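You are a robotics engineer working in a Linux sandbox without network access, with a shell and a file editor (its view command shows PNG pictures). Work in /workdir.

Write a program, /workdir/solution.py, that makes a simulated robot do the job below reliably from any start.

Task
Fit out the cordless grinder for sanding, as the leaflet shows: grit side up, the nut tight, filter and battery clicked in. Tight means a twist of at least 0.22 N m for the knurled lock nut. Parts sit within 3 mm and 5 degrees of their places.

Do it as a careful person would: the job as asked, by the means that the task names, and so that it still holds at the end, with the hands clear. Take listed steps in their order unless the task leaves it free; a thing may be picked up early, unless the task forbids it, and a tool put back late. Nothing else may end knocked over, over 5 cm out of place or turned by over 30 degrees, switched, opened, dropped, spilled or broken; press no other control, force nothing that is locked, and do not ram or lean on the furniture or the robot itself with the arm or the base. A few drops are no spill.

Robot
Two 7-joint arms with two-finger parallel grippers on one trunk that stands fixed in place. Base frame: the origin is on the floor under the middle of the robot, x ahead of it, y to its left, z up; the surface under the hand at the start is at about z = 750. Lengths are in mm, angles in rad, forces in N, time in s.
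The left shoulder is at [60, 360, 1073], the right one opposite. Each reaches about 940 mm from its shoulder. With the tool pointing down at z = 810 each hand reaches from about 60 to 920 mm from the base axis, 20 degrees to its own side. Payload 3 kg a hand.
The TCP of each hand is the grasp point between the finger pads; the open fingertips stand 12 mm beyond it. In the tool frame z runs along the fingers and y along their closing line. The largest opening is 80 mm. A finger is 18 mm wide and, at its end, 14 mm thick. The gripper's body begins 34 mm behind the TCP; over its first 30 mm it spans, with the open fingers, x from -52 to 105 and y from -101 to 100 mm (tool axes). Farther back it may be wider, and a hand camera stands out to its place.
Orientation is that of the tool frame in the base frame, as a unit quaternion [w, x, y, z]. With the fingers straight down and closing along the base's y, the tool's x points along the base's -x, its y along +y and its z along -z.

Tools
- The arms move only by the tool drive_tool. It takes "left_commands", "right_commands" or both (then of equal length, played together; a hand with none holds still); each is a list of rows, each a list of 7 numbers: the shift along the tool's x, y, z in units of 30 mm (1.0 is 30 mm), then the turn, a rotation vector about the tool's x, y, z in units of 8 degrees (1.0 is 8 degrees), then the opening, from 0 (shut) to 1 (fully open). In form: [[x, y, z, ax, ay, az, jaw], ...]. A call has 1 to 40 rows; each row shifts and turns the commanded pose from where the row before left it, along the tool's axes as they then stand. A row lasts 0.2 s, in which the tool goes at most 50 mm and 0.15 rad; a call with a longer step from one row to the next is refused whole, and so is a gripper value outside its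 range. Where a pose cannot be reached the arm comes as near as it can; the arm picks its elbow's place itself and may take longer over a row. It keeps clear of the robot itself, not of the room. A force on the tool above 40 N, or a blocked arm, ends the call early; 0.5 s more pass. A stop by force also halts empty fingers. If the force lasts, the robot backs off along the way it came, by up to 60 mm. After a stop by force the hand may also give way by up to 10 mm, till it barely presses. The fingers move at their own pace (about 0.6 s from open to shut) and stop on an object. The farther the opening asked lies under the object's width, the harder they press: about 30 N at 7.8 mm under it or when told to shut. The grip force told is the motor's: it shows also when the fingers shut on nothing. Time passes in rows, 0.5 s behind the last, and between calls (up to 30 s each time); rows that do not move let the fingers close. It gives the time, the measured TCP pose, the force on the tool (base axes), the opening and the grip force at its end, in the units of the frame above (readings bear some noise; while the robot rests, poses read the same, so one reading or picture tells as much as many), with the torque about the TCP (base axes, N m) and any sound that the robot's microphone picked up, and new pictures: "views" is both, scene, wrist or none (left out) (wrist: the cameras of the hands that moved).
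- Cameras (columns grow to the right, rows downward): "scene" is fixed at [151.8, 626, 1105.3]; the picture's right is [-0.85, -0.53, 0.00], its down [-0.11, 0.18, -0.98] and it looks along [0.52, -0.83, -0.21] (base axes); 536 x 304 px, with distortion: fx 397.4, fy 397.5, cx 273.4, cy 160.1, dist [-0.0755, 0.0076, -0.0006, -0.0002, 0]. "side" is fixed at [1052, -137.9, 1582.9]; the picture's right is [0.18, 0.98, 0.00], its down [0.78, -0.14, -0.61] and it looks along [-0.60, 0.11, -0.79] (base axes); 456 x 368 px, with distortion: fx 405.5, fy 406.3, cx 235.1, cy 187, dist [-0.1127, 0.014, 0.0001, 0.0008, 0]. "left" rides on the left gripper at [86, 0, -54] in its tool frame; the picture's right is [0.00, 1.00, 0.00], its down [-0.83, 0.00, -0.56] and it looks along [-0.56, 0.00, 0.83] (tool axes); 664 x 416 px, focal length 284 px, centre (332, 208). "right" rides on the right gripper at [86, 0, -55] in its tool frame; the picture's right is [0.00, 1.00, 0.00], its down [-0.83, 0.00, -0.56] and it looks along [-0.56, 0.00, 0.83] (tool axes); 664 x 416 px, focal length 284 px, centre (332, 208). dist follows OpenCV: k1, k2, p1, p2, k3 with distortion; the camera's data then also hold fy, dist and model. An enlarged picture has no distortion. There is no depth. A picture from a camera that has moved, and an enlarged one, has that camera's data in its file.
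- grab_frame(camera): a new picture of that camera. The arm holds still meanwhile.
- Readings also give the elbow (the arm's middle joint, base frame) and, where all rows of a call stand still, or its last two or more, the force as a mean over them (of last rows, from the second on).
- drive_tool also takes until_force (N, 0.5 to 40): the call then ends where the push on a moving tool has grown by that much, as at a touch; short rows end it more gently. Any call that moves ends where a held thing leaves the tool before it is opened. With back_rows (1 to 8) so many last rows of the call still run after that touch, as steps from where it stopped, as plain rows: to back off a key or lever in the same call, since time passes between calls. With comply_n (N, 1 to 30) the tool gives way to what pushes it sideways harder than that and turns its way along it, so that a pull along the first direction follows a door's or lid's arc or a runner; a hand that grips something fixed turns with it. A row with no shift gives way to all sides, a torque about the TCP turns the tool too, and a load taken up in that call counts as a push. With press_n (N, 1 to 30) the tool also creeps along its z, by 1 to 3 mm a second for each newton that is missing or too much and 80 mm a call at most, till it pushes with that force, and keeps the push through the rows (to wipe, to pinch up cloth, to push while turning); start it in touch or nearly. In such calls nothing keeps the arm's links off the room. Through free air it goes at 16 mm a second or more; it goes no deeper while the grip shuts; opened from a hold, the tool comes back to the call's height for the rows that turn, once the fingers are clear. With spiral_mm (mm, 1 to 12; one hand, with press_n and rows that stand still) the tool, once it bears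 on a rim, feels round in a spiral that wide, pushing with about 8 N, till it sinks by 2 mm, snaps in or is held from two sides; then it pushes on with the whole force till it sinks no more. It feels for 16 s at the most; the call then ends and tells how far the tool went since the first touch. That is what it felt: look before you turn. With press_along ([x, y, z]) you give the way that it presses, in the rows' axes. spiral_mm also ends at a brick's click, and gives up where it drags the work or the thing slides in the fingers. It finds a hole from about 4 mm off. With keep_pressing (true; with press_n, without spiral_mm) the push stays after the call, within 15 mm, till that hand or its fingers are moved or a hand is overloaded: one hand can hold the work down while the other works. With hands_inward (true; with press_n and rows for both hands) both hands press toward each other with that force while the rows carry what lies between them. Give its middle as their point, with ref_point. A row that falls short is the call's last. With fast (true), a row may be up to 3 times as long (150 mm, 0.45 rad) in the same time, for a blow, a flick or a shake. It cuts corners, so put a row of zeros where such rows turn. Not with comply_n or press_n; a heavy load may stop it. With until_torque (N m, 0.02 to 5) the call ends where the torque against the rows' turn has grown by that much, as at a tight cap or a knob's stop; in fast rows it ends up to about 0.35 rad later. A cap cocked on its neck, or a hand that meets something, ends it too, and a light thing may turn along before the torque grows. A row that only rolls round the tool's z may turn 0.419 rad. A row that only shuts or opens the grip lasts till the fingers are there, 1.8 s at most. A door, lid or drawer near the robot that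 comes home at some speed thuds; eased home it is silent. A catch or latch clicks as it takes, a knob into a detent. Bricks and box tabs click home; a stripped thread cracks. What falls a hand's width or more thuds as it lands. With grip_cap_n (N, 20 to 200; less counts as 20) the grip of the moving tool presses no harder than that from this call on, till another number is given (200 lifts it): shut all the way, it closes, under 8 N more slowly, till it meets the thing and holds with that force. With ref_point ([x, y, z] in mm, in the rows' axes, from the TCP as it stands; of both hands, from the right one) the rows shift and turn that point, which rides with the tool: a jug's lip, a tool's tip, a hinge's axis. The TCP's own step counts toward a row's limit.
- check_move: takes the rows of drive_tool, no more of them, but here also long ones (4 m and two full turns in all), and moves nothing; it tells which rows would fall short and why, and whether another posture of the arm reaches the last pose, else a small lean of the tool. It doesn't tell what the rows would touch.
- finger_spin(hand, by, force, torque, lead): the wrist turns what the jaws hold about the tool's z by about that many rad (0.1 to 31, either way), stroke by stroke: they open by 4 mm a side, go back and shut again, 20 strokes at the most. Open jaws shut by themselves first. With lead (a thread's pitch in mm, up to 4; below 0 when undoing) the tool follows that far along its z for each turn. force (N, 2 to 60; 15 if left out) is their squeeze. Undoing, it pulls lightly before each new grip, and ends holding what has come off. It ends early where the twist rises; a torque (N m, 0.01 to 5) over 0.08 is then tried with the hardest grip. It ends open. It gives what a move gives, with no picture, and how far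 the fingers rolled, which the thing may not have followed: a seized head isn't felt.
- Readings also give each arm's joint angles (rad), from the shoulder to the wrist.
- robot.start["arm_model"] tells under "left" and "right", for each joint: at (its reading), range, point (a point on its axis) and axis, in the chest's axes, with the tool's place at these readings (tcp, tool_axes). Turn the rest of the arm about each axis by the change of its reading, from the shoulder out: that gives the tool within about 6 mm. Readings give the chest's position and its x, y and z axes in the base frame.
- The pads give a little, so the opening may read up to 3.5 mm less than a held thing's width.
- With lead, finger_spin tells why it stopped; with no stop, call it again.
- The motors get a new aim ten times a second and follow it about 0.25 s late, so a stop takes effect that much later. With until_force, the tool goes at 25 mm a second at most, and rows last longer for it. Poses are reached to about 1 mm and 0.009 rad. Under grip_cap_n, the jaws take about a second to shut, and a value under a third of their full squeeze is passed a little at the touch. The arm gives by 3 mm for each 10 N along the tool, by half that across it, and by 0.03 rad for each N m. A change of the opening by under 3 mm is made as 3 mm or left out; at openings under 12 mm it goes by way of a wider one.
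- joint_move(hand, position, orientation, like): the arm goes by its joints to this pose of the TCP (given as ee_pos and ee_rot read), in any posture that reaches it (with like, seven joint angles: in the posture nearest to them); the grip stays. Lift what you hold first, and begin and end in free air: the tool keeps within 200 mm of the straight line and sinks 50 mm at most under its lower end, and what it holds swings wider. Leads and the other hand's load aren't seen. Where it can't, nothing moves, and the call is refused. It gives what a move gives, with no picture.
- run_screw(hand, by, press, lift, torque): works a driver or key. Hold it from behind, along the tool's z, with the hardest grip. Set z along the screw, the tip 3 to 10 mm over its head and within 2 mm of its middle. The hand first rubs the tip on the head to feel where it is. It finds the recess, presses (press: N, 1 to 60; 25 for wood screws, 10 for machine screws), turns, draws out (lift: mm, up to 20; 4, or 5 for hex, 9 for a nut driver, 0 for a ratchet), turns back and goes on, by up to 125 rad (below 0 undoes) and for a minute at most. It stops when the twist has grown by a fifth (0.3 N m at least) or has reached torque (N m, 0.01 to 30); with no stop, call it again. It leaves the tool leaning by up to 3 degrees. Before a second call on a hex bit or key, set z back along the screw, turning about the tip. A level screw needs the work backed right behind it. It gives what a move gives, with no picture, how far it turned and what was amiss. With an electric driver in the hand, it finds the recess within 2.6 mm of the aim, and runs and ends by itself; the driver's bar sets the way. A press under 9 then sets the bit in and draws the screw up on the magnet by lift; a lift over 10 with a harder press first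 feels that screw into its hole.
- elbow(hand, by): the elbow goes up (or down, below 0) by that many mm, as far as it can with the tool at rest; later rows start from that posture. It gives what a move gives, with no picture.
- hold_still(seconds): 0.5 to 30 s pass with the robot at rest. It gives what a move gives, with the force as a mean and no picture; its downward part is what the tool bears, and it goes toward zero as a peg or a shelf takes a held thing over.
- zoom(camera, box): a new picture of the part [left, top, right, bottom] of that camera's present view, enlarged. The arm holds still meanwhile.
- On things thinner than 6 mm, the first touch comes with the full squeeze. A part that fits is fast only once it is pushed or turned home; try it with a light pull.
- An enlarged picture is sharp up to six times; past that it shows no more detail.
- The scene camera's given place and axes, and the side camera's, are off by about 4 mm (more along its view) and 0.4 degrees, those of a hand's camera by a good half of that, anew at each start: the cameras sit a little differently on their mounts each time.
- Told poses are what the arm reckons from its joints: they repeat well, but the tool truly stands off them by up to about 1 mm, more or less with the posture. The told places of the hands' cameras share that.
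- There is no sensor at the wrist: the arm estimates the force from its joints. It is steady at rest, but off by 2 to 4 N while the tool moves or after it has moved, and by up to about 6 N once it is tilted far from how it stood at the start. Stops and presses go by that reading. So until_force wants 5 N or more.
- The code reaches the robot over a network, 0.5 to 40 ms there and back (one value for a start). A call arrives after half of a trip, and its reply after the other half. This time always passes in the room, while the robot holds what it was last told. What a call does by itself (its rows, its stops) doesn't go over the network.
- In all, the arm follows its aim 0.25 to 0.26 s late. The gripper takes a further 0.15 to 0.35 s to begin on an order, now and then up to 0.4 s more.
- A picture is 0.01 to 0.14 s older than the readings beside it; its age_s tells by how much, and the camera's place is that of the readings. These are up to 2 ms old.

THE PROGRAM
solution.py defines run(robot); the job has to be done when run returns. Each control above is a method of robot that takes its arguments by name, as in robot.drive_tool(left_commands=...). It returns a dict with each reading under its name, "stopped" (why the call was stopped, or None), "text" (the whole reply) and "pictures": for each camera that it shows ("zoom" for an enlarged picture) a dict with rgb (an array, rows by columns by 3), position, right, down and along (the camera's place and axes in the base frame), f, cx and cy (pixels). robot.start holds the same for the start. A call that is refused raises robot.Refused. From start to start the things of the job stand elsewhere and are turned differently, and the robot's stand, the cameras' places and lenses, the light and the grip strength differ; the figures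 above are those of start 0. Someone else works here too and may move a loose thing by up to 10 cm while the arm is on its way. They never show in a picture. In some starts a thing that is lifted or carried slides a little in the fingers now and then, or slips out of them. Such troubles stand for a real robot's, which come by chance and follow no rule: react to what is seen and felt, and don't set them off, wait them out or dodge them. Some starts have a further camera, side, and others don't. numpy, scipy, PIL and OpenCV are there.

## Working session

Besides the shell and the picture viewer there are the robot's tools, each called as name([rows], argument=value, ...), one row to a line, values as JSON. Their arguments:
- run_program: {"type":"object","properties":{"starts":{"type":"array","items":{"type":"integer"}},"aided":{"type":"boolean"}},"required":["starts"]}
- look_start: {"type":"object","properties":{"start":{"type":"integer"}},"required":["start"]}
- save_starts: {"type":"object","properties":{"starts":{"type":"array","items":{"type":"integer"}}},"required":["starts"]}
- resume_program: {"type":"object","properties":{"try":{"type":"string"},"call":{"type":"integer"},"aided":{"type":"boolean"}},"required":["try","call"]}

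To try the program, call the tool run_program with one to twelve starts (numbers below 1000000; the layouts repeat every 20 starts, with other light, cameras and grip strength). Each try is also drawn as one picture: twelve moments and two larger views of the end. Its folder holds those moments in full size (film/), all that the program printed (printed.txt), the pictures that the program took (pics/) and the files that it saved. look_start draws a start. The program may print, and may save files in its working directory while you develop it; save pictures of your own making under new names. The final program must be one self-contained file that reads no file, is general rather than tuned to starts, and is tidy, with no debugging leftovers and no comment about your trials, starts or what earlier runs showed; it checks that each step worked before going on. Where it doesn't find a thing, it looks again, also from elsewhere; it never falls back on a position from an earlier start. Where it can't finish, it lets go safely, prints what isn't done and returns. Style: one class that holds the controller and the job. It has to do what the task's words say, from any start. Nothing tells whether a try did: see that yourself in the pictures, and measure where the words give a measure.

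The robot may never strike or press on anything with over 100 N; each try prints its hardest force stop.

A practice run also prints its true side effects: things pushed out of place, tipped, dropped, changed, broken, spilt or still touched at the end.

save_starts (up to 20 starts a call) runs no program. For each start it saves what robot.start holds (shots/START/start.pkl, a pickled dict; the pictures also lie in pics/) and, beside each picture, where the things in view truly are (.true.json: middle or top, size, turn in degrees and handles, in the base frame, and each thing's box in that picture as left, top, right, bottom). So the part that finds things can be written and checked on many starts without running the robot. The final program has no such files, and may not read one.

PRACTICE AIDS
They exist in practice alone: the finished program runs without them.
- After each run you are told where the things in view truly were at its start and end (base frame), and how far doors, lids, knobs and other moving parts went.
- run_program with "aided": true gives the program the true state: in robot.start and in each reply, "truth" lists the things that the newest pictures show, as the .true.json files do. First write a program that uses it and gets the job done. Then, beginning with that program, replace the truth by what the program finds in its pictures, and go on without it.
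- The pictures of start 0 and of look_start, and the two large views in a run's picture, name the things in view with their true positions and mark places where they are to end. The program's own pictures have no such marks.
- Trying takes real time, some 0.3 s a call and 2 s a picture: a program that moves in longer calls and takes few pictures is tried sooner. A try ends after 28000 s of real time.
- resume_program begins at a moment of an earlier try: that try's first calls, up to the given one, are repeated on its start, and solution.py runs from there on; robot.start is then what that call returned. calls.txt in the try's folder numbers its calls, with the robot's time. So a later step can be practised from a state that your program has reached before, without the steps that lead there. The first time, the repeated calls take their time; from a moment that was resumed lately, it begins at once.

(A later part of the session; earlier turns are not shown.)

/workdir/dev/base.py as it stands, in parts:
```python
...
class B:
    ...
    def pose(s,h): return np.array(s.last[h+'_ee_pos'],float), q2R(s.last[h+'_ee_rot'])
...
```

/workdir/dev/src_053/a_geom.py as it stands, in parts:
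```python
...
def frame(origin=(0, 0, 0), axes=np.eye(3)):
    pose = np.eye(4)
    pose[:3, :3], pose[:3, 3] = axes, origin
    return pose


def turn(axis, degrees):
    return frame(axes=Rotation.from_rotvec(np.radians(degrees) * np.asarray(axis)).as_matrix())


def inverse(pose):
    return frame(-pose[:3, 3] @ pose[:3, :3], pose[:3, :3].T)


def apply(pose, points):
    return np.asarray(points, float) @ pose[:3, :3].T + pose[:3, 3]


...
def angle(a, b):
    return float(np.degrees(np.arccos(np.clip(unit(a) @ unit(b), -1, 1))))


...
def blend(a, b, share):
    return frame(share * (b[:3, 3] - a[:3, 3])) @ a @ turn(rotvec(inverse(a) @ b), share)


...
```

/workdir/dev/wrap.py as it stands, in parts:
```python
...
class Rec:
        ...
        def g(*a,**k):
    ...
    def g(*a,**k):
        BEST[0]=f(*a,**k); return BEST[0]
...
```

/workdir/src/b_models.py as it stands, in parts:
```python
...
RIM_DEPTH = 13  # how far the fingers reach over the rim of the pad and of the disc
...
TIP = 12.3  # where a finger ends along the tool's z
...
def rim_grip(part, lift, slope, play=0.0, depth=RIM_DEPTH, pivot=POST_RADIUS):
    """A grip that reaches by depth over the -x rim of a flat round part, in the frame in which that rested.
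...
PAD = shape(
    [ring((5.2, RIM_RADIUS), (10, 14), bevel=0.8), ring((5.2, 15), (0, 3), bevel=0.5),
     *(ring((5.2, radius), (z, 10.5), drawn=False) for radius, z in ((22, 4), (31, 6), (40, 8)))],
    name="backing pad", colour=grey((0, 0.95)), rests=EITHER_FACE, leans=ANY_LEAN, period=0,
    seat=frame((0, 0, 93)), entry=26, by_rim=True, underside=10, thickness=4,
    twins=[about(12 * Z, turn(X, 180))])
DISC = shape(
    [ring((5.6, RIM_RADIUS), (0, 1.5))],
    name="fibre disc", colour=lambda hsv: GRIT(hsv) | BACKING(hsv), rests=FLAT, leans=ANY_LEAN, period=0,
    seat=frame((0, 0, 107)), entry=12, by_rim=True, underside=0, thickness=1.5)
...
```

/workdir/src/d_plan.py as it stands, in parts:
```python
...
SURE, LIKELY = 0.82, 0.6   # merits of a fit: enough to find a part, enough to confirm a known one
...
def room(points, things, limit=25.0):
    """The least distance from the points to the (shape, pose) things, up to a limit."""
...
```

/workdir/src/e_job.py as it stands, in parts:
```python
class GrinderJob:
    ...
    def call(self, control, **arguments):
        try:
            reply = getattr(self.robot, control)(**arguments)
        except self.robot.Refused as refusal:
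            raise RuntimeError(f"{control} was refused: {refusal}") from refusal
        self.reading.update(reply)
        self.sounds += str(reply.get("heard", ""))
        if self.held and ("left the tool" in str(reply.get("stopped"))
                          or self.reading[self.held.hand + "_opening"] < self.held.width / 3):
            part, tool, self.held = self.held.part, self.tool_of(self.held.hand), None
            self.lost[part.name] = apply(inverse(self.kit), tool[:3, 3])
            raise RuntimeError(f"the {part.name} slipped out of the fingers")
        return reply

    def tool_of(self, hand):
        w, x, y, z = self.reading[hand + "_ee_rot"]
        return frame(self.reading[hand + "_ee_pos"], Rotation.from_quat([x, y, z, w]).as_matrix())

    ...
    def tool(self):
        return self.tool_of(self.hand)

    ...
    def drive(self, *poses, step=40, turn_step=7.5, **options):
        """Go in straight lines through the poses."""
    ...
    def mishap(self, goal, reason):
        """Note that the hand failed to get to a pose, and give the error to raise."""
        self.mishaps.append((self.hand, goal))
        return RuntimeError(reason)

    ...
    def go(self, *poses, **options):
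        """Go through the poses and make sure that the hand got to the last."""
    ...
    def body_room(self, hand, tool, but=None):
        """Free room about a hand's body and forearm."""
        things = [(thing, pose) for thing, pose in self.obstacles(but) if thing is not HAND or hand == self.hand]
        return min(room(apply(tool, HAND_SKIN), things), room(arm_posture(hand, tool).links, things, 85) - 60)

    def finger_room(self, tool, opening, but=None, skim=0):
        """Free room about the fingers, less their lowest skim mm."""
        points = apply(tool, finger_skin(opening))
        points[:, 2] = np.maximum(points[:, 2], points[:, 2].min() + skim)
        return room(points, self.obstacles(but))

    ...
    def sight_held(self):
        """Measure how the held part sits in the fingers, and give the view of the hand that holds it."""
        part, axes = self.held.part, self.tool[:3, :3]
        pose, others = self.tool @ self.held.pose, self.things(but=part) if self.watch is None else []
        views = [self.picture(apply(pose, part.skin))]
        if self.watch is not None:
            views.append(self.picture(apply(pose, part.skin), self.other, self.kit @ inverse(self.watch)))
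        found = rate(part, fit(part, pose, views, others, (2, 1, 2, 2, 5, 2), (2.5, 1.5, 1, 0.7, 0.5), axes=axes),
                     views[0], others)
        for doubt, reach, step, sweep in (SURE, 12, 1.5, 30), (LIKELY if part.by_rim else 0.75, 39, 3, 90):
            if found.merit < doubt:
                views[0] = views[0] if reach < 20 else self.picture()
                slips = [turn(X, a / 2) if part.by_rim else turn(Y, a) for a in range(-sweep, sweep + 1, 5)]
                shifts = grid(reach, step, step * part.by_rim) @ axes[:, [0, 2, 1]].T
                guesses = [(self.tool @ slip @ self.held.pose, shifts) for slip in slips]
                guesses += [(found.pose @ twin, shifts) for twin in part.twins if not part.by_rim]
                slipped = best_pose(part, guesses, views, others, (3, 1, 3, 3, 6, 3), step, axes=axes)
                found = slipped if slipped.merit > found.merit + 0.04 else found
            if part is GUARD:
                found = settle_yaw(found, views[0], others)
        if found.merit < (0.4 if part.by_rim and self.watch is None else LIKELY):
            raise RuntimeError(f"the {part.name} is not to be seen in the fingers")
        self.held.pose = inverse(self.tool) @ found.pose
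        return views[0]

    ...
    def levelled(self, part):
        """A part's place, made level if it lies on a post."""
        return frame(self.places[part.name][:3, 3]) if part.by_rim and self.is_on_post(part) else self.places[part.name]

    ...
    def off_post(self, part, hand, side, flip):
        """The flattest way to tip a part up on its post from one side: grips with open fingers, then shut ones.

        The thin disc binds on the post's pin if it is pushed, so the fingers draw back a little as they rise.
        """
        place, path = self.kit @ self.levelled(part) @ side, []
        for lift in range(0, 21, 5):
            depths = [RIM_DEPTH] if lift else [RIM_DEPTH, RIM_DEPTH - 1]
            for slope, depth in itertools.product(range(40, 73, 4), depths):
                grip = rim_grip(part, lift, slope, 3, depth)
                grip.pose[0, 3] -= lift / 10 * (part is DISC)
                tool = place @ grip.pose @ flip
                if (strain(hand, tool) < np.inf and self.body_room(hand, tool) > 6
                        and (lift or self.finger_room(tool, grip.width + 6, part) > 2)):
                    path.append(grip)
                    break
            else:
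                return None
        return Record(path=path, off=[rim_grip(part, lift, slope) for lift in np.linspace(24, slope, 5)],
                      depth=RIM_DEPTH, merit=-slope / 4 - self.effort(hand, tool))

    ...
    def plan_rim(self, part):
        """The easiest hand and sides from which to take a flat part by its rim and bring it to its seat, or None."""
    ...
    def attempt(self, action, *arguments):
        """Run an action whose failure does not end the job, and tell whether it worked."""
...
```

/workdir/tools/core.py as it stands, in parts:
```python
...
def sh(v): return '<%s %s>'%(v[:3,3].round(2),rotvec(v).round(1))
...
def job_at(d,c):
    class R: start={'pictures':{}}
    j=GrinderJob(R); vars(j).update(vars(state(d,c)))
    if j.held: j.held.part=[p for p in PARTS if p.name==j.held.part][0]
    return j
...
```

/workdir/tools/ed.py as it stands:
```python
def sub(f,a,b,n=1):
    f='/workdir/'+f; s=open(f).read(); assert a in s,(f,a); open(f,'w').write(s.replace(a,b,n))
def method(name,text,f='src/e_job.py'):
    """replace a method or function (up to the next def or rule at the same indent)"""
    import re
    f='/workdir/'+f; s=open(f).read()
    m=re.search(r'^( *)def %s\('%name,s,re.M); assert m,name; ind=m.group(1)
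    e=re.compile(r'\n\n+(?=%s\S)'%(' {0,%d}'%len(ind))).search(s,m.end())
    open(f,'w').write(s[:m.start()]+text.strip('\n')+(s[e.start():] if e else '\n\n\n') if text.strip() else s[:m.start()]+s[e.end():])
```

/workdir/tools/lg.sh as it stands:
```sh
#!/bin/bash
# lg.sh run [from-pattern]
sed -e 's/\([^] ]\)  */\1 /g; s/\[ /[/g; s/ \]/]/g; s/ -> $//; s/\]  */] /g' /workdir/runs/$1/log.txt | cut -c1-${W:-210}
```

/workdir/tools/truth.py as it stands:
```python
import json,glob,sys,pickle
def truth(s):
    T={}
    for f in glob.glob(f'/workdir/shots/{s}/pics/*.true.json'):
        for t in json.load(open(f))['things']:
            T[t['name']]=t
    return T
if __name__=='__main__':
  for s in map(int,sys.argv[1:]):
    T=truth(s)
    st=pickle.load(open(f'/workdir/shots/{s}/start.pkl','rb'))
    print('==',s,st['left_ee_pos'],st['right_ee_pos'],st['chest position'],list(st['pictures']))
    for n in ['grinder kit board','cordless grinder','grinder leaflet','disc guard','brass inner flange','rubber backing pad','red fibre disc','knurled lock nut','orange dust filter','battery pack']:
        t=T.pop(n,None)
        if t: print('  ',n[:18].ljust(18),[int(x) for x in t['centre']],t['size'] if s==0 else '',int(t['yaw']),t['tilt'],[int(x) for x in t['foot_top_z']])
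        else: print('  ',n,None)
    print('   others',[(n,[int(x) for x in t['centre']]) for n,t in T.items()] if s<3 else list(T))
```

```bash
cd /workdir && for d in runs/0[4-6]*; do [ -f $d/log.txt ] && tools/lg.sh ${d#runs/} | awk -v r=${d#runs/} '/take_by_rim fibre disc/{l=$0; on=1; o=""; next} on&&/\* (left|right)/{o=o" "$NF; if($0~/F \[/){s=$0; sub(/.*F \[/,"",s); sub(/\].*/,"",s); split(s,a," "); f=sqrt(a[1]^2+a[2]^2+a[3]^2); if(f>7) o=o"(F"int(f)")"}; next} on{sub(/.*disc \{/,"",l); sub(/<\[0. 0. 107.\].*\}/,"",l); print r, substr(l,1,75), "|", o; on=0}'; done | head -90; cat dev/m_idle.py
```

```text
040_start41 left <[-8.5 31.9 7.5] [152.8 20.1 4.6]> d13 w37 r0  -> (78s) |  36.7 26.8 22.9 17.8 14.7 5.7(F7) 0.7
040_start43 left <[-2.1 23.6 7.8] [-7.7 176.8 -28.]> d13 w55 r180  -> (90s) |  54.7 35.6 29.5 22.3 18.7(F9) 5.8(F8) 1.1
040_start45 left <[-8.5 31.9 7.5] [152.8 20.1 4.6]> d13 w37 r0  -> (70s) |  36.9 30.2 22.1 17.2 14.0 6.5 0.8
040_start50 left <[-8.5 31.9 7.5] [152.8 20.1 4.6]> d13 w37 r0  -> (69s) |  36.7 30.8 22.9 16.9 13.9 6.7 0.9
040_start60 left <[-8.5 31.9 7.5] [152.8 20.1 4.6]> d13 w37 r0  -> (62s) |  36.9 29.8 23.0 16.9 14.1 5.5(F10) 0.8
040_start62 left <[8.5 31.9 7.5] [-22.5 -170.7 39.4]> d13 w37 r180  -> (59s) |  36.4 30.4 22.4 17.4 14.4 6.4(F7) 0.8
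040_start64 left <[-8.5 31.9 7.5] [152.8 20.1 4.6]> d13 w37 r0  -> (68s) |  37.0 30.0 22.2 17.6 15.2(F7) 4.2(F7) 0.6
040_start66 left <[-8.5 31.9 7.5] [152.8 20.1 4.6]> d13 w37 r0  -> (68s) |  37.0 30.0 22.1 17.4 14.4 5.5(F9) 0.8
040_start67 left <[-8.5 31.9 7.5] [152.8 20.1 4.6]> d13 w37 r0  -> (69s) |  37.0 30.0 22.2 17.4 14.4 5.9 0.7
040_start72 left <[-8.5 31.9 7.5] [152.8 20.1 4.6]> d13 w37 r0  -> (62s) |  36.8 29.9 23.0 16.8 13.8 5.5(F10) 0.7
047_start51 left <[-8.5 31.9 7.5] [152.8 20.1 4.6]> d13 w37 r0  -> (27s) |  36.9 30.9 22.9 16.9 13.9 6.0(F9) 0.8
047_start53 left <[8.5 31.9 7.5] [-22.5 -170.7 39.4]> d13 w37 r180  -> (25s) |  37.0 30.0 22.0 17.0 14.0 6.0 0.8
047_start54 left <[-8.5 31.9 7.5] [152.8 20.1 4.6]> d13 w37 r0  -> (25s) |  36.9 30.0 22.0 17.1 14.1 6.5(F8) 0.8
047_start55 left <[-8.5 31.9 7.5] [152.8 20.1 4.6]> d13 w37 r0  -> (29s) |  36.9 30.0 22.8 16.8 13.8 5.1 0.6
047_start56 left <[-8.5 31.9 7.5] [152.8 20.1 4.6]> d13 w37 r0  -> (26s) |  37.0 30.0 22.0 17.1 14.1 5.5(F9) 0.8
047_start59 left <[8.5 31.9 7.5] [-22.5 -170.7 39.4]> d13 w37 r180  -> (28s) |  37.0 30.0 22.1 16.9 13.9 6.1(F9) 0.8
047_start68 left <[8.5 31.9 7.5] [-22.5 -170.7 39.4]> d13 w37 r180  -> (29s) |  37.1 29.9 22.1 17.0 13.9 6.1 0.7
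047_start77 left <[-8.5 31.9 7.5] [152.8 20.1 4.6]> d13 w37 r0  -> (25s) |  37.0 30.1 22.4 18.2 15.4 7.0(F7) 1.0
047_start81 left <[-8.5 31.9 7.5] [152.8 20.1 4.6]> d13 w37 r0  -> (26s) |  36.9 26.8 23.1 18.5(F7) 15.3 7.0(F7) 1.0
050_start100 left <[-8.5 31.9 7.5] [152.8 20.1 4.6]> d13 w37 r0  -> (33s) |  37.1 30.0 22.2 17.6 14.8(F8) 5.5(F8) 0.8
050_start102 left <[8.5 31.9 7.5] [-22.5 -170.7 39.4]> d13 w37 r180  -> (27s) |  36.8 30.0 22.0 16.8 14.0 5.6(F9) 0.8
050_start103 left <[-2.1 23.6 7.8] [-7.7 176.8 -28.]> d13 w55 r180  -> (40s) |  55.1 34.9 29.3 22.7 16.6 7.0(F8) 1.1
050_start104 left <[-8.5 31.9 7.5] [152.8 20.1 4.6]> d13 w37 r0  -> (35s) |  36.9 30.9 22.9 17.4 15.3(F8) 4.2(F7) 0.7
050_start105 left <[-8.5 31.9 7.5] [152.8 20.1 4.6]> d13 w37 r0  -> (29s) |  37.0 29.9 22.3 17.9 15.0 6.4(F9) 0.7
050_start106 left <[-8.5 31.9 7.5] [152.8 20.1 4.6]> d13 w37 r0  -> (33s) |  37.0 25.9 22.3 18.0 14.9 5.0(F7) 0.7
050_start107 left <[-8.5 31.9 7.5] [152.8 20.1 4.6]> d13 w37 r0  -> (31s) |  36.9 30.1 22.0 17.4 14.6 5.9(F10) 0.9
050_start109 left <[8.5 31.9 7.5] [-22.5 -170.7 39.4]> d13 w37 r180  -> (33s) |  37.1 30.0 22.1 17.2 14.2 6.5 0.7
050_start110 left <[-8.5 31.9 7.5] [152.8 20.1 4.6]> d13 w37 r0  -> (32s) |  36.7 30.4 22.6 17.6 14.8 6.2 0.8
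050_start118 left <[2.1 23.6 7.8] [-7.7 -176.8 28.]> d13 w55 r180  !! the fingers did no |  55.0 35.0 29.4 22.1 18.3(F8) 4.3(F9) tool
050_start118 left <[12.5 46.6 3.3] [-17.9 -135.8 102.3]> d13 w7 r180  -> (13s) |  8.0 2.8 0.7
051_start118 left <[2.1 23.6 7.8] [-7.7 -176.8 28.]> d13 w55 r180  -> (34s) |  55.0 35.0 29.1 22.5 16.5 7.3 1.1
052_start10 left <[-8.5 31.9 7.5] [152.8 20.1 4.6]> d13 w37 r0  -> (28s) |  37.0 26.0 22.0 16.9 13.0 4.2(F8) 0.6
052_start11 left <[-8.5 31.9 7.5] [152.8 20.1 4.6]> d13 w37 r0  -> (29s) |  36.9 30.9 22.9 16.9 14.0 4.7 0.8
052_start14 left <[-8.5 31.9 7.5] [152.8 20.1 4.6]> d13 w37 r0  -> (32s) |  37.1 30.1 22.0 17.1 14.0 5.9(F7) 0.7
052_start14 left <[-29.8 29.8 6.1] [129.2 53.5 20.5]> d13 w20 r0  -> (33s) |  19.4 11.0(F10) 1.1
052_start2 left <[8.5 31.9 7.5] [-22.5 -170.7 39.4]> d13 w37 r180  -> (25s) |  37.1 30.1 22.1 17.0 14.1 5.4(F7) 0.6
052_start2 left <[29.1 41.6 9.] [-47.3 -150.1 57.6]> d5 w11 r180  !! the fingers did n |  10.6 0.0
052_start3 left <[2.1 23.6 7.8] [-7.7 -176.8 28.]> d13 w55 r180  -> (35s) |  54.7 35.7 28.9 22.2 17.9 6.1(F8) 0.9
052_start5 left <[-8.5 31.9 7.5] [152.8 20.1 4.6]> d13 w37 r0  -> (30s) |  36.7 26.9 22.8 17.7 15.0 5.8(F7) 0.7
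052_start7 left <[-8.5 31.9 7.5] [152.8 20.1 4.6]> d13 w37 r0  -> (26s) |  36.9 26.1 22.2 17.1 13.2 4.5 0.6
052_start9 left <[8.5 31.9 7.5] [-22.5 -170.7 39.4]> d13 w37 r180  -> (30s) |  37.1 29.9 22.1 17.0 13.9 6.5 1.0
052_start9 left <[-29.8 29.8 6.1] [129.2 53.5 20.5]> d13 w20 r0  -> (24s) |  19.4 12.2(F10) 1.4
054_start2 right <[-2.7 -30.5 8.7] [7.7 176.8 28.]> d10 w42 r0  !! the fingers did not |  41.9 0.0(F11)
055_start2 right <[-7.9 -29.5 8.7] [22.9 174. 27.6]> d10 w42 r0  !! the fingers did no |  42.6 0.0
055_start2 right <[10.7 -22.9 7.3] [37.7 -169.9 -26.9]> d13 w51 r0  !! the fingers did |  51.5 0.0
055_start2 right <[-21.9 -31.2 8.3] [50.6 160.4 37.]> d10 w28 r0  !! the fingers did n |  28.8 0.0
055_start2 right <[2.2 -25.2 7.3] [7.7 -176.8 -28.]> d13 w51 r0  !! the fingers did no |  50.9 0.0
055_start2 right <[3.3 -38. 8.3] [7.6 -174.1 -40.2]> d10 w28 r0  !! the fingers did no |  28.2 0.0
056_start2 right <[-19.4 -41.7 9.] [35.8 161.6 49.4]> d7 w17 r0  !! the fingers did no |  16.3 0.0
056_start2 right <[-3.3 -38. 8.3] [7.6 174.1 40.2]> d10 w28 r0  !! the fingers did not |  28.2 stop) 0.0
056_start2 right <[9.9 -36.8 8.3] [22.5 -170.7 -39.4]> d10 w28 r0  !! the fingers did  |  28.5 0.0
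057_start2 right <[-27.7 12.9 8.7] [138.5 88.2 14.]> d10 w42 r0  !! the fingers did no |  42.2 34.6 28.8 24.6 20.8 17.6 14.7 11.8 10.2 0.0
057_start2 left <[-24.4 6.5 7.3] [130.9 100.4 15.9]> d13 w51 r0  -> (55s) |  51.8 41.9 34.9 30.1 25.9 22.1 18.9 15.0 12.2 stop) stop)
059_start2 left <[-38. -3.3 8.3] [108.2 118.1 27.3]> d10 w28 r0  -> (61s) |  28.8 25.0 21.8 18.9 16.0 12.8 0.6 0.6(F7) 0.6
060_start1 left <[-8.5 31.9 7.5] [152.8 20.1 4.6]> d13 w37 r0  -> (31s) |  37.0 26.0 22.1 19.0 15.4 4.8 0.6 0.6
060_start1 left <[13.3 49.5 3.8] [-17.9 -135.8 102.3]> d10 w7 r180  -> (37s) |  5.9 tool(F13) 1.4(F9) 1.4(F11) 1.4 1.4
060_start1 right <[20.6 -29.4 10.1] [51.9 -164.7 -26.1]> d7 w33 r0  !! the right hand  |  32.8 28.0 24.9 21.8 18.8 16.0 12.9 0.0 0.0 0.0
060_start15 left <[-8.5 31.9 7.5] [152.8 20.1 4.6]> d13 w37 r0  -> (32s) |  37.0 30.0 22.1 17.0 13.2 4.3(F7) 0.7 0.5
060_start15 left <[4. -45.9 4.8] [-121.9 -5.3 3.]> d13 w12 r180  -> (29s) |  12.0 2.6(F13) 1.0 1.0
060_start4 left <[-8.5 31.9 7.5] [152.8 20.1 4.6]> d13 w37 r0  -> (26s) |  36.9 30.0 21.9 17.1 12.9 4.5(F9) 0.6 0.6
063_start300 left <[-8.5 31.9 7.5] [152.8 20.1 4.6]> d13 w37 r0  -> (23s) |  36.7 30.8 22.6 17.9 14.8 5.1 0.8 0.8
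063_start301 left <[-8.5 31.9 7.5] [152.8 20.1 4.6]> d13 w37 r0  -> (23s) |  36.5 30.4 22.7 17.6 13.7 5.0 0.8 0.6
063_start302 left <[8.5 31.9 7.5] [-22.5 -170.7 39.4]> d13 w37 r180  -> (24s) |  37.0 31.1 22.9 17.4 15.2 6.7 0.7 0.7
063_start303 left <[2.1 23.6 7.8] [-7.7 -176.8 28.]> d13 w55 r180  -> (28s) |  54.6 35.6 29.7 21.6 16.5 5.9 1.1 0.9
063_start304 left <[-8.5 31.9 7.5] [152.8 20.1 4.6]> d13 w37 r0  -> (26s) |  37.0 30.0 22.2 17.3 14.4 5.5 1.0 0.8
063_start305 left <[-8.5 31.9 7.5] [152.8 20.1 4.6]> d13 w37 r0  -> (23s) |  36.7 30.7 22.7 17.8 14.6 5.5 0.7 0.6
063_start306 left <[-8.5 31.9 7.5] [152.8 20.1 4.6]> d13 w37 r0  -> (26s) |  36.7 30.8 22.7 17.8 13.9 4.9 0.7 0.5
063_start307 left <[-8.5 31.9 7.5] [152.8 20.1 4.6]> d13 w37 r0  -> (25s) |  37.1 25.9 22.0 19.1 15.1 3.2 0.4 0.4
063_start308 left <[-8.5 31.9 7.5] [-22.5 170.7 -39.4]> d13 w37 r180  -> (26s) |  37.0 25.9 21.8 18.9 15.2 5.2 0.7 0.4
063_start309 left <[8.5 31.9 7.5] [-22.5 -170.7 39.4]> d13 w37 r180  -> (24s) |  37.0 29.9 22.1 17.0 14.0 6.0(F7) 0.7 0.7
063_start310 left <[-8.5 31.9 7.5] [152.8 20.1 4.6]> d13 w37 r0  -> (28s) |  37.0 30.0 22.3 17.7 14.7 5.5 0.8 0.6
063_start318 left <[2.1 23.6 7.8] [-7.7 -176.8 28.]> d13 w55 r180  -> (33s) |  54.8 35.9 29.0 22.7 17.8(F7) 6.1(F8) 1.1 1.1
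065_start311 left <[-8.9 33.2 7.9] [152.8 20.1 4.6]> d13 w35 r0  -> (29s) |  35.0 30.0 22.1 17.2 14.2 5.6 1.0 0.7
065_start312 left <[-8.9 33.2 7.9] [-22.5 170.7 -39.4]> d13 w35 r180  -> (32s) |  35.1 26.0 22.1 17.4 13.3 4.7(F9) 0.8 0.5 0.5
065_start313 left <[8.9 33.2 7.9] [-22.5 -170.7 39.4]> d13 w35 r180  -> (28s) |  35.1 29.9 22.1 16.9 14.0 5.2 0.5 0.5
065_start314 left <[-8.9 33.2 7.9] [152.8 20.1 4.6]> d13 w35 r0  -> (28s) |  35.0 30.0 22.0 16.9 14.0 6.0(F8) 0.8 0.7
065_start315 left <[-8.9 33.2 7.9] [152.8 20.1 4.6]> d13 w35 r0  -> (32s) |  34.9 29.9 22.0 16.9 14.0 5.0(F7) 0.7 0.4 0.4
065_start316 left <[-8.9 33.2 7.9] [152.8 20.1 4.6]> d13 w35 r0  -> (31s) |  34.5 30.4 22.6 18.0 15.0 5.4(F9) 0.9 0.7
065_start317 left <[-8.9 33.2 7.9] [152.8 20.1 4.6]> d13 w35 r0  -> (28s) |  35.0 30.1 22.1 17.1 14.1 5.8 0.8 0.6
065_start319 left <[8.9 33.2 7.9] [-22.5 -170.7 39.4]> d13 w35 r180  -> (28s) |  35.0 29.9 22.1 17.3 14.6 6.1(F7) 0.7 0.7
065_start320 left <[-8.9 33.2 7.9] [152.8 20.1 4.6]> d13 w35 r0  -> (27s) |  34.9 30.1 22.1 17.0 14.1 5.8(F7) 0.6 0.6
065_start323 left <[2.1 23.6 7.8] [-7.7 -176.8 28.]> d13 w55 r180  -> (36s) |  55.0 35.0 29.0 22.5 16.5 7.5(F8) 1.0 1.0
065_start326 left <[-8.9 33.2 7.9] [152.8 20.1 4.6]> d13 w35 r0  -> (28s) |  35.0 30.0 22.0 17.0 13.0 5.0 0.8 0.8
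065_start329 left <[8.9 33.2 7.9] [-22.5 -170.7 39.4]> d13 w35 r180  -> (32s) |  35.1 30.0 21.9 17.0 14.3 4.1(F7) 0.3 0.3
069_start401 left <[-8.9 33.2 7.9] [152.8 20.1 4.6]> d13 w35 r0  -> (27s) |  35.0 29.9 23.0 17.2 14.3 5.5(F7) 0.7 0.7
069_start404 left <[-6.1 22.9 7.8] [160.7 21.2 3.4]> d13 w55 r0  !! the fingers did not  |  55.1 30.0 22.0 17.1 14.1 0.0 0.0 0.0
069_start404 left <[2.1 23.6 7.8] [-7.7 -176.8 28.]> d13 w55 r180  !! the fingers did no |  55.1 35.0 29.3 22.0 17.1 0.0 0.0 0.0
069_start404 left <[8.9 33.2 7.9] [-22.5 -170.7 39.4]> d13 w35 r180  -> (27s) |  34.6 26.6 22.4 17.5 13.7 4.9 0.8 0.8
def main(rb):
    rb.hold_still(seconds=2)
```

```bash
cd /workdir && cat tools/cover.py tools/core.py tools/ed.py; for d in runs/06[359]*; do tools/lg.sh ${d#runs/} | grep -A2 "] take guard" | grep '\*' | awk '{printf "%s ", $NF}'; done; echo; for d in runs/06[359]*; do tools/lg.sh ${d#runs/} | grep -A9 "] take_by_rim backing" | grep "until_force': 22" | awk '{printf "%s ", $NF}'; done
cat > solution.py <<'E'
def run(robot):
    print({k:v for k,v in robot.start.items() if k in ('stopped','left_ee_pos','left_force','left_opening','left_grasp_force')})
E
```

```text
# cover.py part kitx kity [mode]
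exec(open('/workdir/tools/core.py').read())
j=job_at('/workdir/runs/060_start18',148)
part={'f':FLANGE,'n':NUT}[sys.argv[1]]
j.kit=frame((float(sys.argv[2]),float(sys.argv[3]),768))
for h in SIDES: j.reading[h+'_ee_pos']=REST[h]; j.reading[h+'_ee_rot']=[0,0,1,0]
j.places={GUARD.name:GUARD.seat,PAD.name:frame(PAD_POST),DISC.name:frame(DISC_POST)}
if part is NUT: j.places.update({p.name:p.seat for p in (FLANGE,PAD,DISC)})
if len(sys.argv)>4: part.grips=grips((-3.3 if part is FLANGE else -4.3)*Z,ALL_ROUND,eval(sys.argv[4]),part.grips[0].width,fitting_tilt=0)
h=-part.skin[:,2].min(); r=part.skin[:,0].max()
t=time.time()
xs=range(-100,-39,5)
print('     ',''.join('%d'%(abs(x)//10%10) for x in xs))
for y in range(-60,260,15):
    row=''
    for x in xs:
        pl=frame((x,y,h)); j.places[part.name]=pl
        if room(apply(j.kit@frame(0.5*Z)@pl,part.skin),j.things(but=part))<0: row+=' '; continue
        picks=sorted(((g.cost+strain(hd,j.kit@pl@g.pose),hd,i) for hd in SIDES for i,g in enumerate(part.grips) if g.pose[2,2]<-0.42))
        ok=None
        for c,hd,i in picks:
            if c==np.inf: break
            g=part.grips[i]; tool=j.kit@pl@g.pose
            if j.awkwardness(hd,tool,g,part)<np.inf: ok=g; break
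        if ok: row+='.' if ok.fits else 'o'
        else: row+='d' if j.plan_drag(part) else 'X'
    print('%5d'%y,row,flush=True)
print(time.time()-t)
import glob,pickle,sys,json,time
for _f in sorted(glob.glob('/workdir/src/*.py')): exec(compile(open(_f).read(),_f,'exec'))
np.set_printoptions(precision=2, suppress=True, linewidth=170)
def rpose(r,h):
    q=r[h+'_ee_rot']; return frame(r[h+'_ee_pos'],Rotation.from_quat([*q[1:],q[0]]).as_matrix())
def load(f,mount=None):
    p=pickle.load(open(f,'rb')); r=p['read']
    h=min(('left','right'),key=lambda h:np.linalg.norm(np.array(r[h+'_ee_pos'])-p['position']))
    v=make_view(p,rpose(r,h),r[h+'_opening'],np.eye(4),np.eye(4) if mount is None else mount[h]); v.hand=h; v.name=f; v.truth=p.get('truth'); v.pic=p
    return v
def draw(v,things,others=(),sc=1,gain=1.4):
    im=(255*(v.rgb[:,:,::-1]/255)**(1/gain)).astype(np.uint8); im=cv2.resize(im,None,fx=sc,fy=sc,interpolation=cv2.INTER_CUBIC)
    for i,(s,p) in enumerate(things):
        P,A,rim=visible_edges(s,p,v,[t for j,t in enumerate(things) if j!=i]+list(others))
        for q,r in zip(project(v,P)[0],rim): cv2.circle(im,tuple(np.round(((q+.5)*sc-.5)*8).astype(int)),6,(0,0,255) if r else (255,255,0),-1,cv2.LINE_AA,3)
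    return im[::-1,::-1].copy()
def mont(ims,cols,out='/tmp/m.png'):
    H=max(i.shape[0] for i in ims);W=max(i.shape[1] for i in ims)
    M=np.zeros((-(-len(ims)//cols)*H,cols*W,3),np.uint8)
    for k,i in enumerate(ims): M[k//cols*H:k//cols*H+i.shape[0],k%cols*W:k%cols*W+i.shape[1]]=i
    cv2.imwrite(out,M)

import os
sys.path.insert(0,'/workdir/tools')
from truth import truth
TN={'guard':'disc guard','flange':'brass inner flange','backing pad':'rubber backing pad','fibre disc':'red fibre disc','lock nut':'knurled lock nut','filter':'orange dust filter','battery':'battery pack'}
def run_pics(d):
    """pictures of a run, with readings if there is a record"""
    fs=[f for f in sorted(glob.glob(d+'/pics/*.png'),key=lambda f:int(os.path.basename(f).split('_')[0])) if not os.path.basename(f).startswith('000')]
    out=[]
    if os.path.exists(d+'/rec.pkl'):
        st,log=pickle.load(open(d+'/rec.pkl','rb')); read=dict(st); base=min(pickle.load(open(d+'/states.pkl','rb'))) if os.path.exists(d+'/states.pkl') else 0; i=len(fs)-sum(len(r['pictures']) for n,k,r in log if not isinstance(r,str))
        for c,(n,k,r) in enumerate(log):
            if isinstance(r,str): continue
            read.update(r)
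            for cam,p in r['pictures'].items():
                h=k['camera']; out.append(Record(file=fs[i],p=p,hand=h,tool=rpose(read,h),opening=read[h+'_opening'],call=c+1+base,zoom=cam=='zoom',truth={t['name']:t for t in r.get('truth') or []})); i+=1
    else:
        h=None
        for f in fs:
            p=json.load(open(f[:-4]+'.json')); c=f[:-4].split('_')[-1]; h=h if c=='zoom' else c
            cam=frame(p['position'],np.column_stack([p[k] for k in('right','down','along')]))
            out.append(Record(file=f,p=p,hand=h,tool=cam@inverse(CAMERA),opening=79.9,call=0,zoom=c=='zoom',truth={}))
    return out
def pview(q,cams=None):
    p=dict(q.p); p['rgb']=cv2.imread(q.file)[:,:,::-1]
    v=make_view(p,q.tool,q.opening,**(cams[q.hand] if cams else {})); v.name=q.file; return v
def run_setup(d):
    P=run_pics(d); c=d+'/setup.pkl'
    if not os.path.exists(c):
        cams={}
        for h in('left','right'):
            v=pview([q for q in P if q.hand==h][0]); cams[h]=dict(mount=find_mount(v)[0],white=white_of(v))
        kit=find_kit([pview([q for q in P if q.hand==h][0],cams) for h in cams]).pose
        pickle.dump((cams,kit),open(c,'wb'))
    return (P,*pickle.load(open(c,'rb')))
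def fixed(kit): return [(KIT,kit),(LEAFLET,kit@LEAFLET_POSE),(PAD,kit@frame(PAD_POST)),(DISC,kit@frame(DISC_POST))]
import zlib
def state(d,c):
    return Record(**pickle.loads(zlib.decompress(pickle.load(open(d+'/states.pkl','rb'))[c])))
def sh(v): return '<%s %s>'%(v[:3,3].round(2),rotvec(v).round(1))
def gv(d,name):
    q=[q for q in run_pics(d) if name in q.file][0]; S=pickle.load(open(d+'/states.pkl','rb')); s=state(d,q.call)
    return pview(q,s.cameras),s
def job_at(d,c):
    class R: start={'pictures':{}}
    j=GrinderJob(R); vars(j).update(vars(state(d,c)))
    if j.held: j.held.part=[p for p in PARTS if p.name==j.held.part][0]
    return j
def cv_(d,c):
    q=[q for q in run_pics(d) if q.call==c][0]; return pview(q,state(d,c).cameras)
def sub(f,a,b,n=1):
    f='/workdir/'+f; s=open(f).read(); assert a in s,(f,a); open(f,'w').write(s.replace(a,b,n))
def method(name,text,f='src/e_job.py'):
    """replace a method or function (up to the next def or rule at the same indent)"""
    import re
    f='/workdir/'+f; s=open(f).read()
    m=re.search(r'^( *)def %s\('%name,s,re.M); assert m,name; ind=m.group(1)
    e=re.compile(r'\n\n+(?=%s\S)'%(' {0,%d}'%len(ind))).search(s,m.end())
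    open(f,'w').write(s[:m.start()]+text.strip('\n')+(s[e.start():] if e else '\n\n\n') if text.strip() else s[:m.start()]+s[e.end():])
4.3 4.3 4.2 4.2 4.1 4.1 4.2 4.2 4.4 4.4 2.0 2.0 2.0 2.0 4.2 4.2 1.9 1.9 4.1 4.1 4.0 4.0 4.1 4.1 4.1 4.1 4.1 4.1 4.2 4.2 2.0 2.0 2.1 2.1 4.2 4.2 2.0 2.0 4.3 4.3 4.1 4.1 4.2 4.2 4.1 4.1 4.2 4.2 4.0 4.0 4.2 4.2 4.1 4.1 4.1 4.1 4.2 4.2 
6.2 6.2 6.7 6.7 5.9 5.9 6.6 6.6 6.4 6.4 6.2 6.2 6.7 6.7 6.1 6.1 5.9 5.9 6.4 6.4 6.2 6.0 6.5 6.5 6.6 6.6 6.5 6.5 5.5 5.5 6.4 6.4 5.4 5.4 6.5 6.5 6.2 6.2 6.5 6.5 6.7 6.7 6.2 6.2 6.0 6.0 6.2 6.2 6.2 6.2 6.5 6.5 
```

resume_program(try="068_start401", call=153)

```text
start 401: the program ran to its end; ended at 233 s after 0 calls; force stops 0; side effects: none; picture: runs/070_start401/film.png
truly, at the start (base frame, mm): disc guard middle [688.0, 264.0, 770.0], turned 152.0 degrees; brass inner flange middle [449.0, -310.0, 754.0], turned 130.0 degrees; rubber backing pad middle [715.0, 0.0, 803.0], turned -90.0 degrees; red fibre disc middle [715.0, -135.0, 805.0], turned -90.0 degrees; knurled lock nut middle [692.0, -223.0, 774.0], turned 76.0 degrees; orange dust filter middle [710.0, -285.0, 793.0], turned -90.0 degrees; battery pack middle [572.0, 237.0, 787.0], turned 90.0 degrees; used sanding disc middle [535.0, 405.0, 851.0], turned -90.0 degrees; grinder pad middle [535.0, 405.0, 844.0], turned to 0.0 degrees (shut 0.0, open 360.0); cordless grinder middle [604.0, -71.0, 833.0], turned -90.0 degrees; glue spreader middle [575.0, 555.0, 1021.0], turned -65.0 degrees; flat file middle [605.0, 325.0, 752.0], turned 3.0 degrees; angle grinder middle [656.0, 405.0, 786.0], turned 180.0 degrees; cut-off glue bottle middle [575.0, 555.0, 885.0], turned -90.0 degrees; laminate chip middle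 [390.0, -365.0, 751.0], turned -30.0 degrees; grinder kit board middle [720.0, -85.0, 785.0], turned -90.0 degrees
truly, at the end (base frame, mm): disc guard middle [606.0, -165.0, 857.0], turned -90.0 degrees; brass inner flange middle [607.0, -182.0, 856.0], turned 129.0 degrees; rubber backing pad middle [606.0, -182.0, 868.0], turned 2.0 degrees; red fibre disc middle [717.0, -141.0, 805.0], turned -89.0 degrees; knurled lock nut middle [693.0, -227.0, 774.0], turned 76.0 degrees; orange dust filter middle [711.0, -288.0, 793.0], turned -90.0 degrees; battery pack middle [573.0, 237.0, 786.0], turned 90.0 degrees; grinder kit board middle [722.0, -89.0, 785.0], turned -90.0 degrees; cordless grinder middle [605.0, -74.0, 832.0], turned -90.0 degrees; grinder leaflet middle [867.0, -88.0, 901.0], turned -90.0 degrees; laminate chip middle [720.0, -400.0, 751.0], turned 50.0 degrees; laminate chip middle [390.0, -365.0, 751.0], turned -30.0 degrees; flat file middle [605.0, 325.0, 752.0], turned 3.0 degrees
truly, parts that move: grinder pad turns from 0 (shut) to 360 (open) degrees: 0 at the start, 0 to 0 on the way, 0 at the end
{'stopped': None, 'left_ee_pos': [705.9, -99.8, 816.0], 'left_force': [-2.2, -3.4, 0.1], 'left_opening': 29.9, 'left_grasp_force': 0.1}
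```

resume_program(try="068_start401", call=185)

```text
start 401: the program ran to its end; ended at 293 s after 0 calls; force stops 0; side effects: sg disc is still touched; picture: runs/071_start401/film.png
truly, at the start (base frame, mm): disc guard middle [688.0, 264.0, 770.0], turned 152.0 degrees; brass inner flange middle [449.0, -310.0, 754.0], turned 130.0 degrees; rubber backing pad middle [715.0, 0.0, 803.0], turned -90.0 degrees; red fibre disc middle [715.0, -135.0, 805.0], turned -90.0 degrees; knurled lock nut middle [692.0, -223.0, 774.0], turned 76.0 degrees; orange dust filter middle [710.0, -285.0, 793.0], turned -90.0 degrees; battery pack middle [572.0, 237.0, 787.0], turned 90.0 degrees; used sanding disc middle [535.0, 405.0, 851.0], turned -90.0 degrees; grinder pad middle [535.0, 405.0, 844.0], turned to 0.0 degrees (shut 0.0, open 360.0); cordless grinder middle [604.0, -71.0, 833.0], turned -90.0 degrees; glue spreader middle [575.0, 555.0, 1021.0], turned -65.0 degrees; flat file middle [605.0, 325.0, 752.0], turned 3.0 degrees; angle grinder middle [656.0, 405.0, 786.0], turned 180.0 degrees; cut-off glue bottle middle [575.0, 555.0, 885.0], turned -90.0 degrees; laminate chip middle [390.0, -365.0, 751.0], turned -30.0 degrees; grinder kit board middle [720.0, -85.0, 785.0], turned -90.0 degrees
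truly, at the end (base frame, mm): disc guard middle [607.0, -169.0, 857.0], turned -90.0 degrees; rubber backing pad middle [607.0, -187.0, 868.0], turned 2.0 degrees; red fibre disc middle [717.0, -153.0, 836.0], turned -70.0 degrees; knurled lock nut middle [694.0, -231.0, 774.0], turned 76.0 degrees; orange dust filter middle [711.0, -293.0, 793.0], turned -90.0 degrees; battery pack middle [573.0, 237.0, 785.0], turned 90.0 degrees; grinder kit board middle [722.0, -94.0, 785.0], turned -90.0 degrees; cordless grinder middle [606.0, -78.0, 832.0], turned -90.0 degrees; grinder leaflet middle [868.0, -93.0, 901.0], turned -90.0 degrees; laminate chip middle [720.0, -400.0, 751.0], turned 50.0 degrees; laminate chip middle [390.0, -365.0, 751.0], turned -30.0 degrees
truly, parts that move: grinder pad turns from 0 (shut) to 360 (open) degrees: 0 at the start, 0 to 0 on the way, 0 at the end
{'stopped': None, 'left_ee_pos': [718.0, -125.4, 884.4], 'left_force': [-2.4, -3.7, 1.1], 'left_opening': 0.2, 'left_grasp_force': 37.3}
```

```bash
cd /workdir && cat > /tmp/e.py <<'E'
exec(open('/workdir/tools/ed.py').read())
J='src/e_job.py'
sub(J,'''        if self.held and ("left the tool" in str(reply.get("stopped"))
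                          or self.reading[self.held.hand + "_opening"] < self.held.width / 3):
            part, tool, self.held = self.held.part, self.tool_of(self.held.hand), None
            self.lost[part.name] = apply(inverse(self.kit), tool[:3, 3])
            raise RuntimeError(f"the {part.name} slipped out of the fingers")
        return reply
''','''        if self.held and ("left the tool" in str(reply.get("stopped")) or self.held.part is not DISC and self.is_shut()):
            raise self.slip()
        return reply

    def is_shut(self):
        """Whether the holding fingers have closed up: on nothing, or on the thin disc, which sinks into their pads."""
        return self.reading[self.held.hand + "_opening"] < max(self.held.width / 3, 0.4)

    def slip(self):
        """Note that the held part is gone, and give the error to raise."""
        part, tool, self.held = self.held.part, self.tool_of(self.held.hand), None
        self.lost[part.name] = apply(inverse(self.kit), tool[:3, 3])
        return RuntimeError(f"the {part.name} slipped out of the fingers")
''')
sub(J,'''        if found.merit < (0.4 if part.by_rim and self.watch is None else LIKELY):
            raise RuntimeError(f"the {part.name} is not to be seen in the fingers")
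''','''        if self.is_shut() and (found.merit < 0.4 or room(apply(self.tool, [TIP * Z]), [(part, found.pose)]) > 4):
            raise self.slip()
        if found.merit < (0.4 if part.by_rim and self.watch is None else LIKELY):
            raise RuntimeError(f"the {part.name} is not to be seen in the fingers")
''')
sub(J,'''            depths = [RIM_DEPTH] if lift else [RIM_DEPTH, RIM_DEPTH - 1]
            for slope, depth in itertools.product(range(40, 73, 4), depths):
                grip = rim_grip(part, lift, slope, 3, depth)
''','''            for slope, play in itertools.product(range(40, 73, 4), [3] if lift else range(3, 9)):
                grip = rim_grip(part, lift, slope, play)
''')
E
python3 /tmp/e.py; cat > /tmp/t.py <<'E'
exec(open('/workdir/tools/core.py').read())
for d,c in (('069_start404',177),('069_start404',203),('065_start323',None),('063_start318',None),('065_start319',None),('065_start316',None)):
    d='/workdir/runs/'+d
    if c is None: c=int([l for l in open(d+'/log.txt') if 'take_by_rim fibre' in l][0].split(']')[0][1:])-2
    j=job_at(d,c); j.mishaps=[]
    p=j.plan_rim(DISC)
    print(d[-12:],j.kit[:3,3],j.places[DISC.name][:3,3],p.hand,p.roll,sh(p.grip.pose),[round(g.width,1) for g in p.path],[round(90-angle(g.pose[:3,2],-Z)) for g in p.path],round(p.merit,1))
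E
python3 /tmp/t.py; for d in runs/06[359]*; do tools/lg.sh ${d#runs/} | awk '/install fibre disc/,/install lock nut/' | grep "sight_held" | awk '{printf "%s ", $NF}'; echo; done | head -30
```

```text
069_start404 [ 605.43 -181.24  769.65] [110.57  46.43  35.06] left 0 <[-7.48 27.92  9.46] [152.8  20.1   4.6]> [np.float64(46.0), np.float64(30.4), np.float64(22.5), np.float64(17.3), np.float64(15.0)] [64, 64, 60, 56, 56] -8.5
069_start404 [ 607.5  -184.75  768.07] [109.62  43.33  36.23] left 0 <[-7.75 28.91  8.96] [152.8  20.1   4.6]> [np.float64(43.8), np.float64(30.4), np.float64(22.5), np.float64(17.3), np.float64(15.0)] [64, 64, 60, 56, 56] -9.0
065_start323 [656.43  19.48 768.64] [108.75  44.69  35.54] left 180 <[ 2.07 23.64  7.77] [  -7.7 -176.8   28. ]> [np.float64(54.6), np.float64(35.4), np.float64(29.3), np.float64(21.8), np.float64(16.8)] [72, 68, 68, 64, 60] -14.0
063_start318 [654.92  19.95 768.98] [109.89  45.11  35.46] left 180 <[ 2.07 23.64  7.77] [  -7.7 -176.8   28. ]> [np.float64(54.6), np.float64(35.4), np.float64(29.3), np.float64(21.8), np.float64(16.8)] [72, 68, 68, 64, 60] -13.9
065_start319 [605.03 -79.5  768.15] [109.87  45.14  35.65] left 180 <[ 7.48 27.92  9.46] [ -22.5 -170.7   39.4]> [np.float64(46.0), np.float64(30.4), np.float64(22.5), np.float64(17.3), np.float64(15.0)] [64, 64, 60, 56, 56] -8.0
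065_start316 [ 655.21 -130.38  767.81] [109.99  44.78  35.99] left 0 <[-8.28 30.89  7.96] [152.8  20.1   4.6]> [np.float64(39.2), np.float64(30.4), np.float64(22.5), np.float64(17.3), np.float64(15.0)] [64, 64, 60, 56, 56] -8.3
m0.96 m0.90 m0.94 m0.92 m0.93 
m0.87 m0.75 m0.93 m0.91 m0.91 
m0.98 m0.93 m0.94 m0.94 m0.94 
m0.95 m0.64 m0.94 m0.91 m0.91 
m0.94 m0.81 m0.92 m0.90 m0.92 
m0.99 m0.74 m0.93 m0.89 m0.88 
m0.99 m0.61 m0.93 m0.93 m0.94 
m0.93 m0.70 m0.92 m0.92 m0.90 
m0.95 m0.92 m0.92 m0.90 m0.90 
m0.92 m0.91 m0.83 m0.83 m0.84 
m0.99 m0.93 m0.92 m0.93 m0.93 
m0.99 m0.71 m0.94 m0.92 m0.90 
m0.97 m0.65 m0.93 m0.93 m0.92 
m0.99 m0.93 m0.91 m0.92 m0.91 
m0.97 m0.93 m0.93 m0.91 m0.94 
m1.00 m0.92 m0.93 m0.92 m0.94 
m0.99 m0.68 m0.92 m0.93 m0.93 
m1.00 m0.94 m0.65 m0.89 m0.92 
m0.96 m0.87 m0.91 m0.91 m0.92 
m0.98 m0.93 m0.93 m0.92 m0.92 
m0.95 m0.94 m0.94 m0.92 m0.89 
m0.96 m0.83 m0.91 m0.92 m0.92 
m0.98 m0.94 m0.94 m0.93 m0.93 
m0.93 m0.69 m0.92 m0.93 m0.92 
m0.98 m0.93 m0.93 m0.91 m0.93 
m0.95 m0.63 m0.93 m0.92 m0.92 
```

```bash
cd /workdir && cat > /tmp/e.py <<'E'
exec(open('/workdir/tools/ed.py').read())
J='src/e_job.py'
method('take_by_rim','''
    def take_by_rim(self, part, plan):
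        """With one finger under a flat part's rim, close on that and lift the part.

        The fingers are quicker than the arm, so they close in small steps, lest the lower one shove the part.
        """
        place = self.kit @ self.levelled(part)
        for last, grip in zip(plan.path[:1] + plan.path, plan.path):
            for share in np.linspace(0, 1, max(1, int((last.width - grip.width) / 3.1)) + 1)[1:]:
                self.jaw[self.hand] = last.width + share * (grip.width - last.width)
                self.drive(*3 * [place @ blend(last.pose, grip.pose, share)], step=4, turn_step=4)
        self.grip(0)
        self.drive(*(place @ grip.pose for grip in plan.off), step=2, until_force=22)
        self.go(frame(30 * Z) @ self.tool, step=5, until_force=22)
        wedged = min((rim_grip(part, 0, skew, 0, plan.depth) for skew in range(45)),
                     key=lambda grip: abs(grip.width - self.opening))
        self.held = Record(part=part, hand=self.hand, pose=inverse(wedged.pose @ turn(Z, plan.roll)),
                           width=self.opening, target=plan.target)
        if not self.attempt(self.sight_held) and not self.held:
            del self.lost[part.name]
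            raise self.mishap(place @ plan.grip.pose, f"the fingers did not get hold of the {part.name}")
        del self.places[part.name]
''')
E
python3 /tmp/e.py; cat > /tmp/t.py <<'E'
exec(open('/workdir/tools/core.py').read())
for d,c in (('069_start404',177),('065_start323',None),('065_start316',None)):
  d='/workdir/runs/'+d
  for part in DISC,PAD:
    c=int([l for l in open(d+'/log.txt') if 'take_by_rim '+part.name in l][0].split(']')[0][1:])-2
    j=job_at(d,c); j.mishaps=[]; t=time.time()
    plan=j.plan_rim(part); place=j.kit@j.levelled(part); o=[]
    for last, grip in zip(plan.path[:1] + plan.path, plan.path):
        for share in np.linspace(0, 1, max(1, int((last.width - grip.width) / 3.1)) + 1)[1:]:
            w=last.width + share * (grip.width - last.width); p=place @ blend(last.pose, grip.pose, share)
            o.append('%.1f:%.1f/%.0f'%(w,j.finger_room(p,w,part),j.body_room(plan.hand,p,part)))
    print(d[-12:],part.name,plan.hand,[round(90-angle(g.pose[:3,2],-Z)) for g in plan.path],*o,'%.0fs'%(time.time()-t))
E
python3 /tmp/t.py
```

```text
069_start404 fibre disc left [64, 64, 60, 56, 56] 46.0:0.9/6 42.9:2.7/7 39.8:2.9/8 36.6:4.3/8 33.5:5.0/9 30.4:6.0/9 26.4:9.7/9 22.5:13.7/8 17.3:20.3/7 15.0:23.9/9 14s
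069_start404 backing pad left [48, 48, 44, 44, 40] 27.9:18.4/6 21.7:21.7/10 17.2:25.0/7 15.2:25.0/12 12.2:25.0/10 11s
065_start323 fibre disc left [72, 68, 68, 64, 60] 54.6:1.9/10 51.4:-0.5/10 48.2:-1.8/9 45.0:-0.8/8 41.8:0.6/8 38.6:1.2/7 35.4:3.2/7 29.3:7.8/11 25.6:11.3/10 21.8:14.9/9 16.8:21.3/7 12s
065_start323 backing pad left [48, 48, 44, 44, 40] 27.9:18.4/6 21.7:22.1/10 17.2:25.0/7 15.2:25.0/12 12.2:25.0/9 10s
065_start316 fibre disc left [64, 64, 60, 56, 56] 39.2:1.0/7 34.8:3.8/9 30.4:6.3/10 26.4:9.9/9 22.5:13.6/8 17.3:20.2/7 15.0:23.9/8 11s
065_start316 backing pad left [48, 48, 44, 44, 40] 26.4:18.8/6 21.7:22.5/10 17.2:25.0/7 15.2:25.0/12 12.2:25.0/10 10s
```

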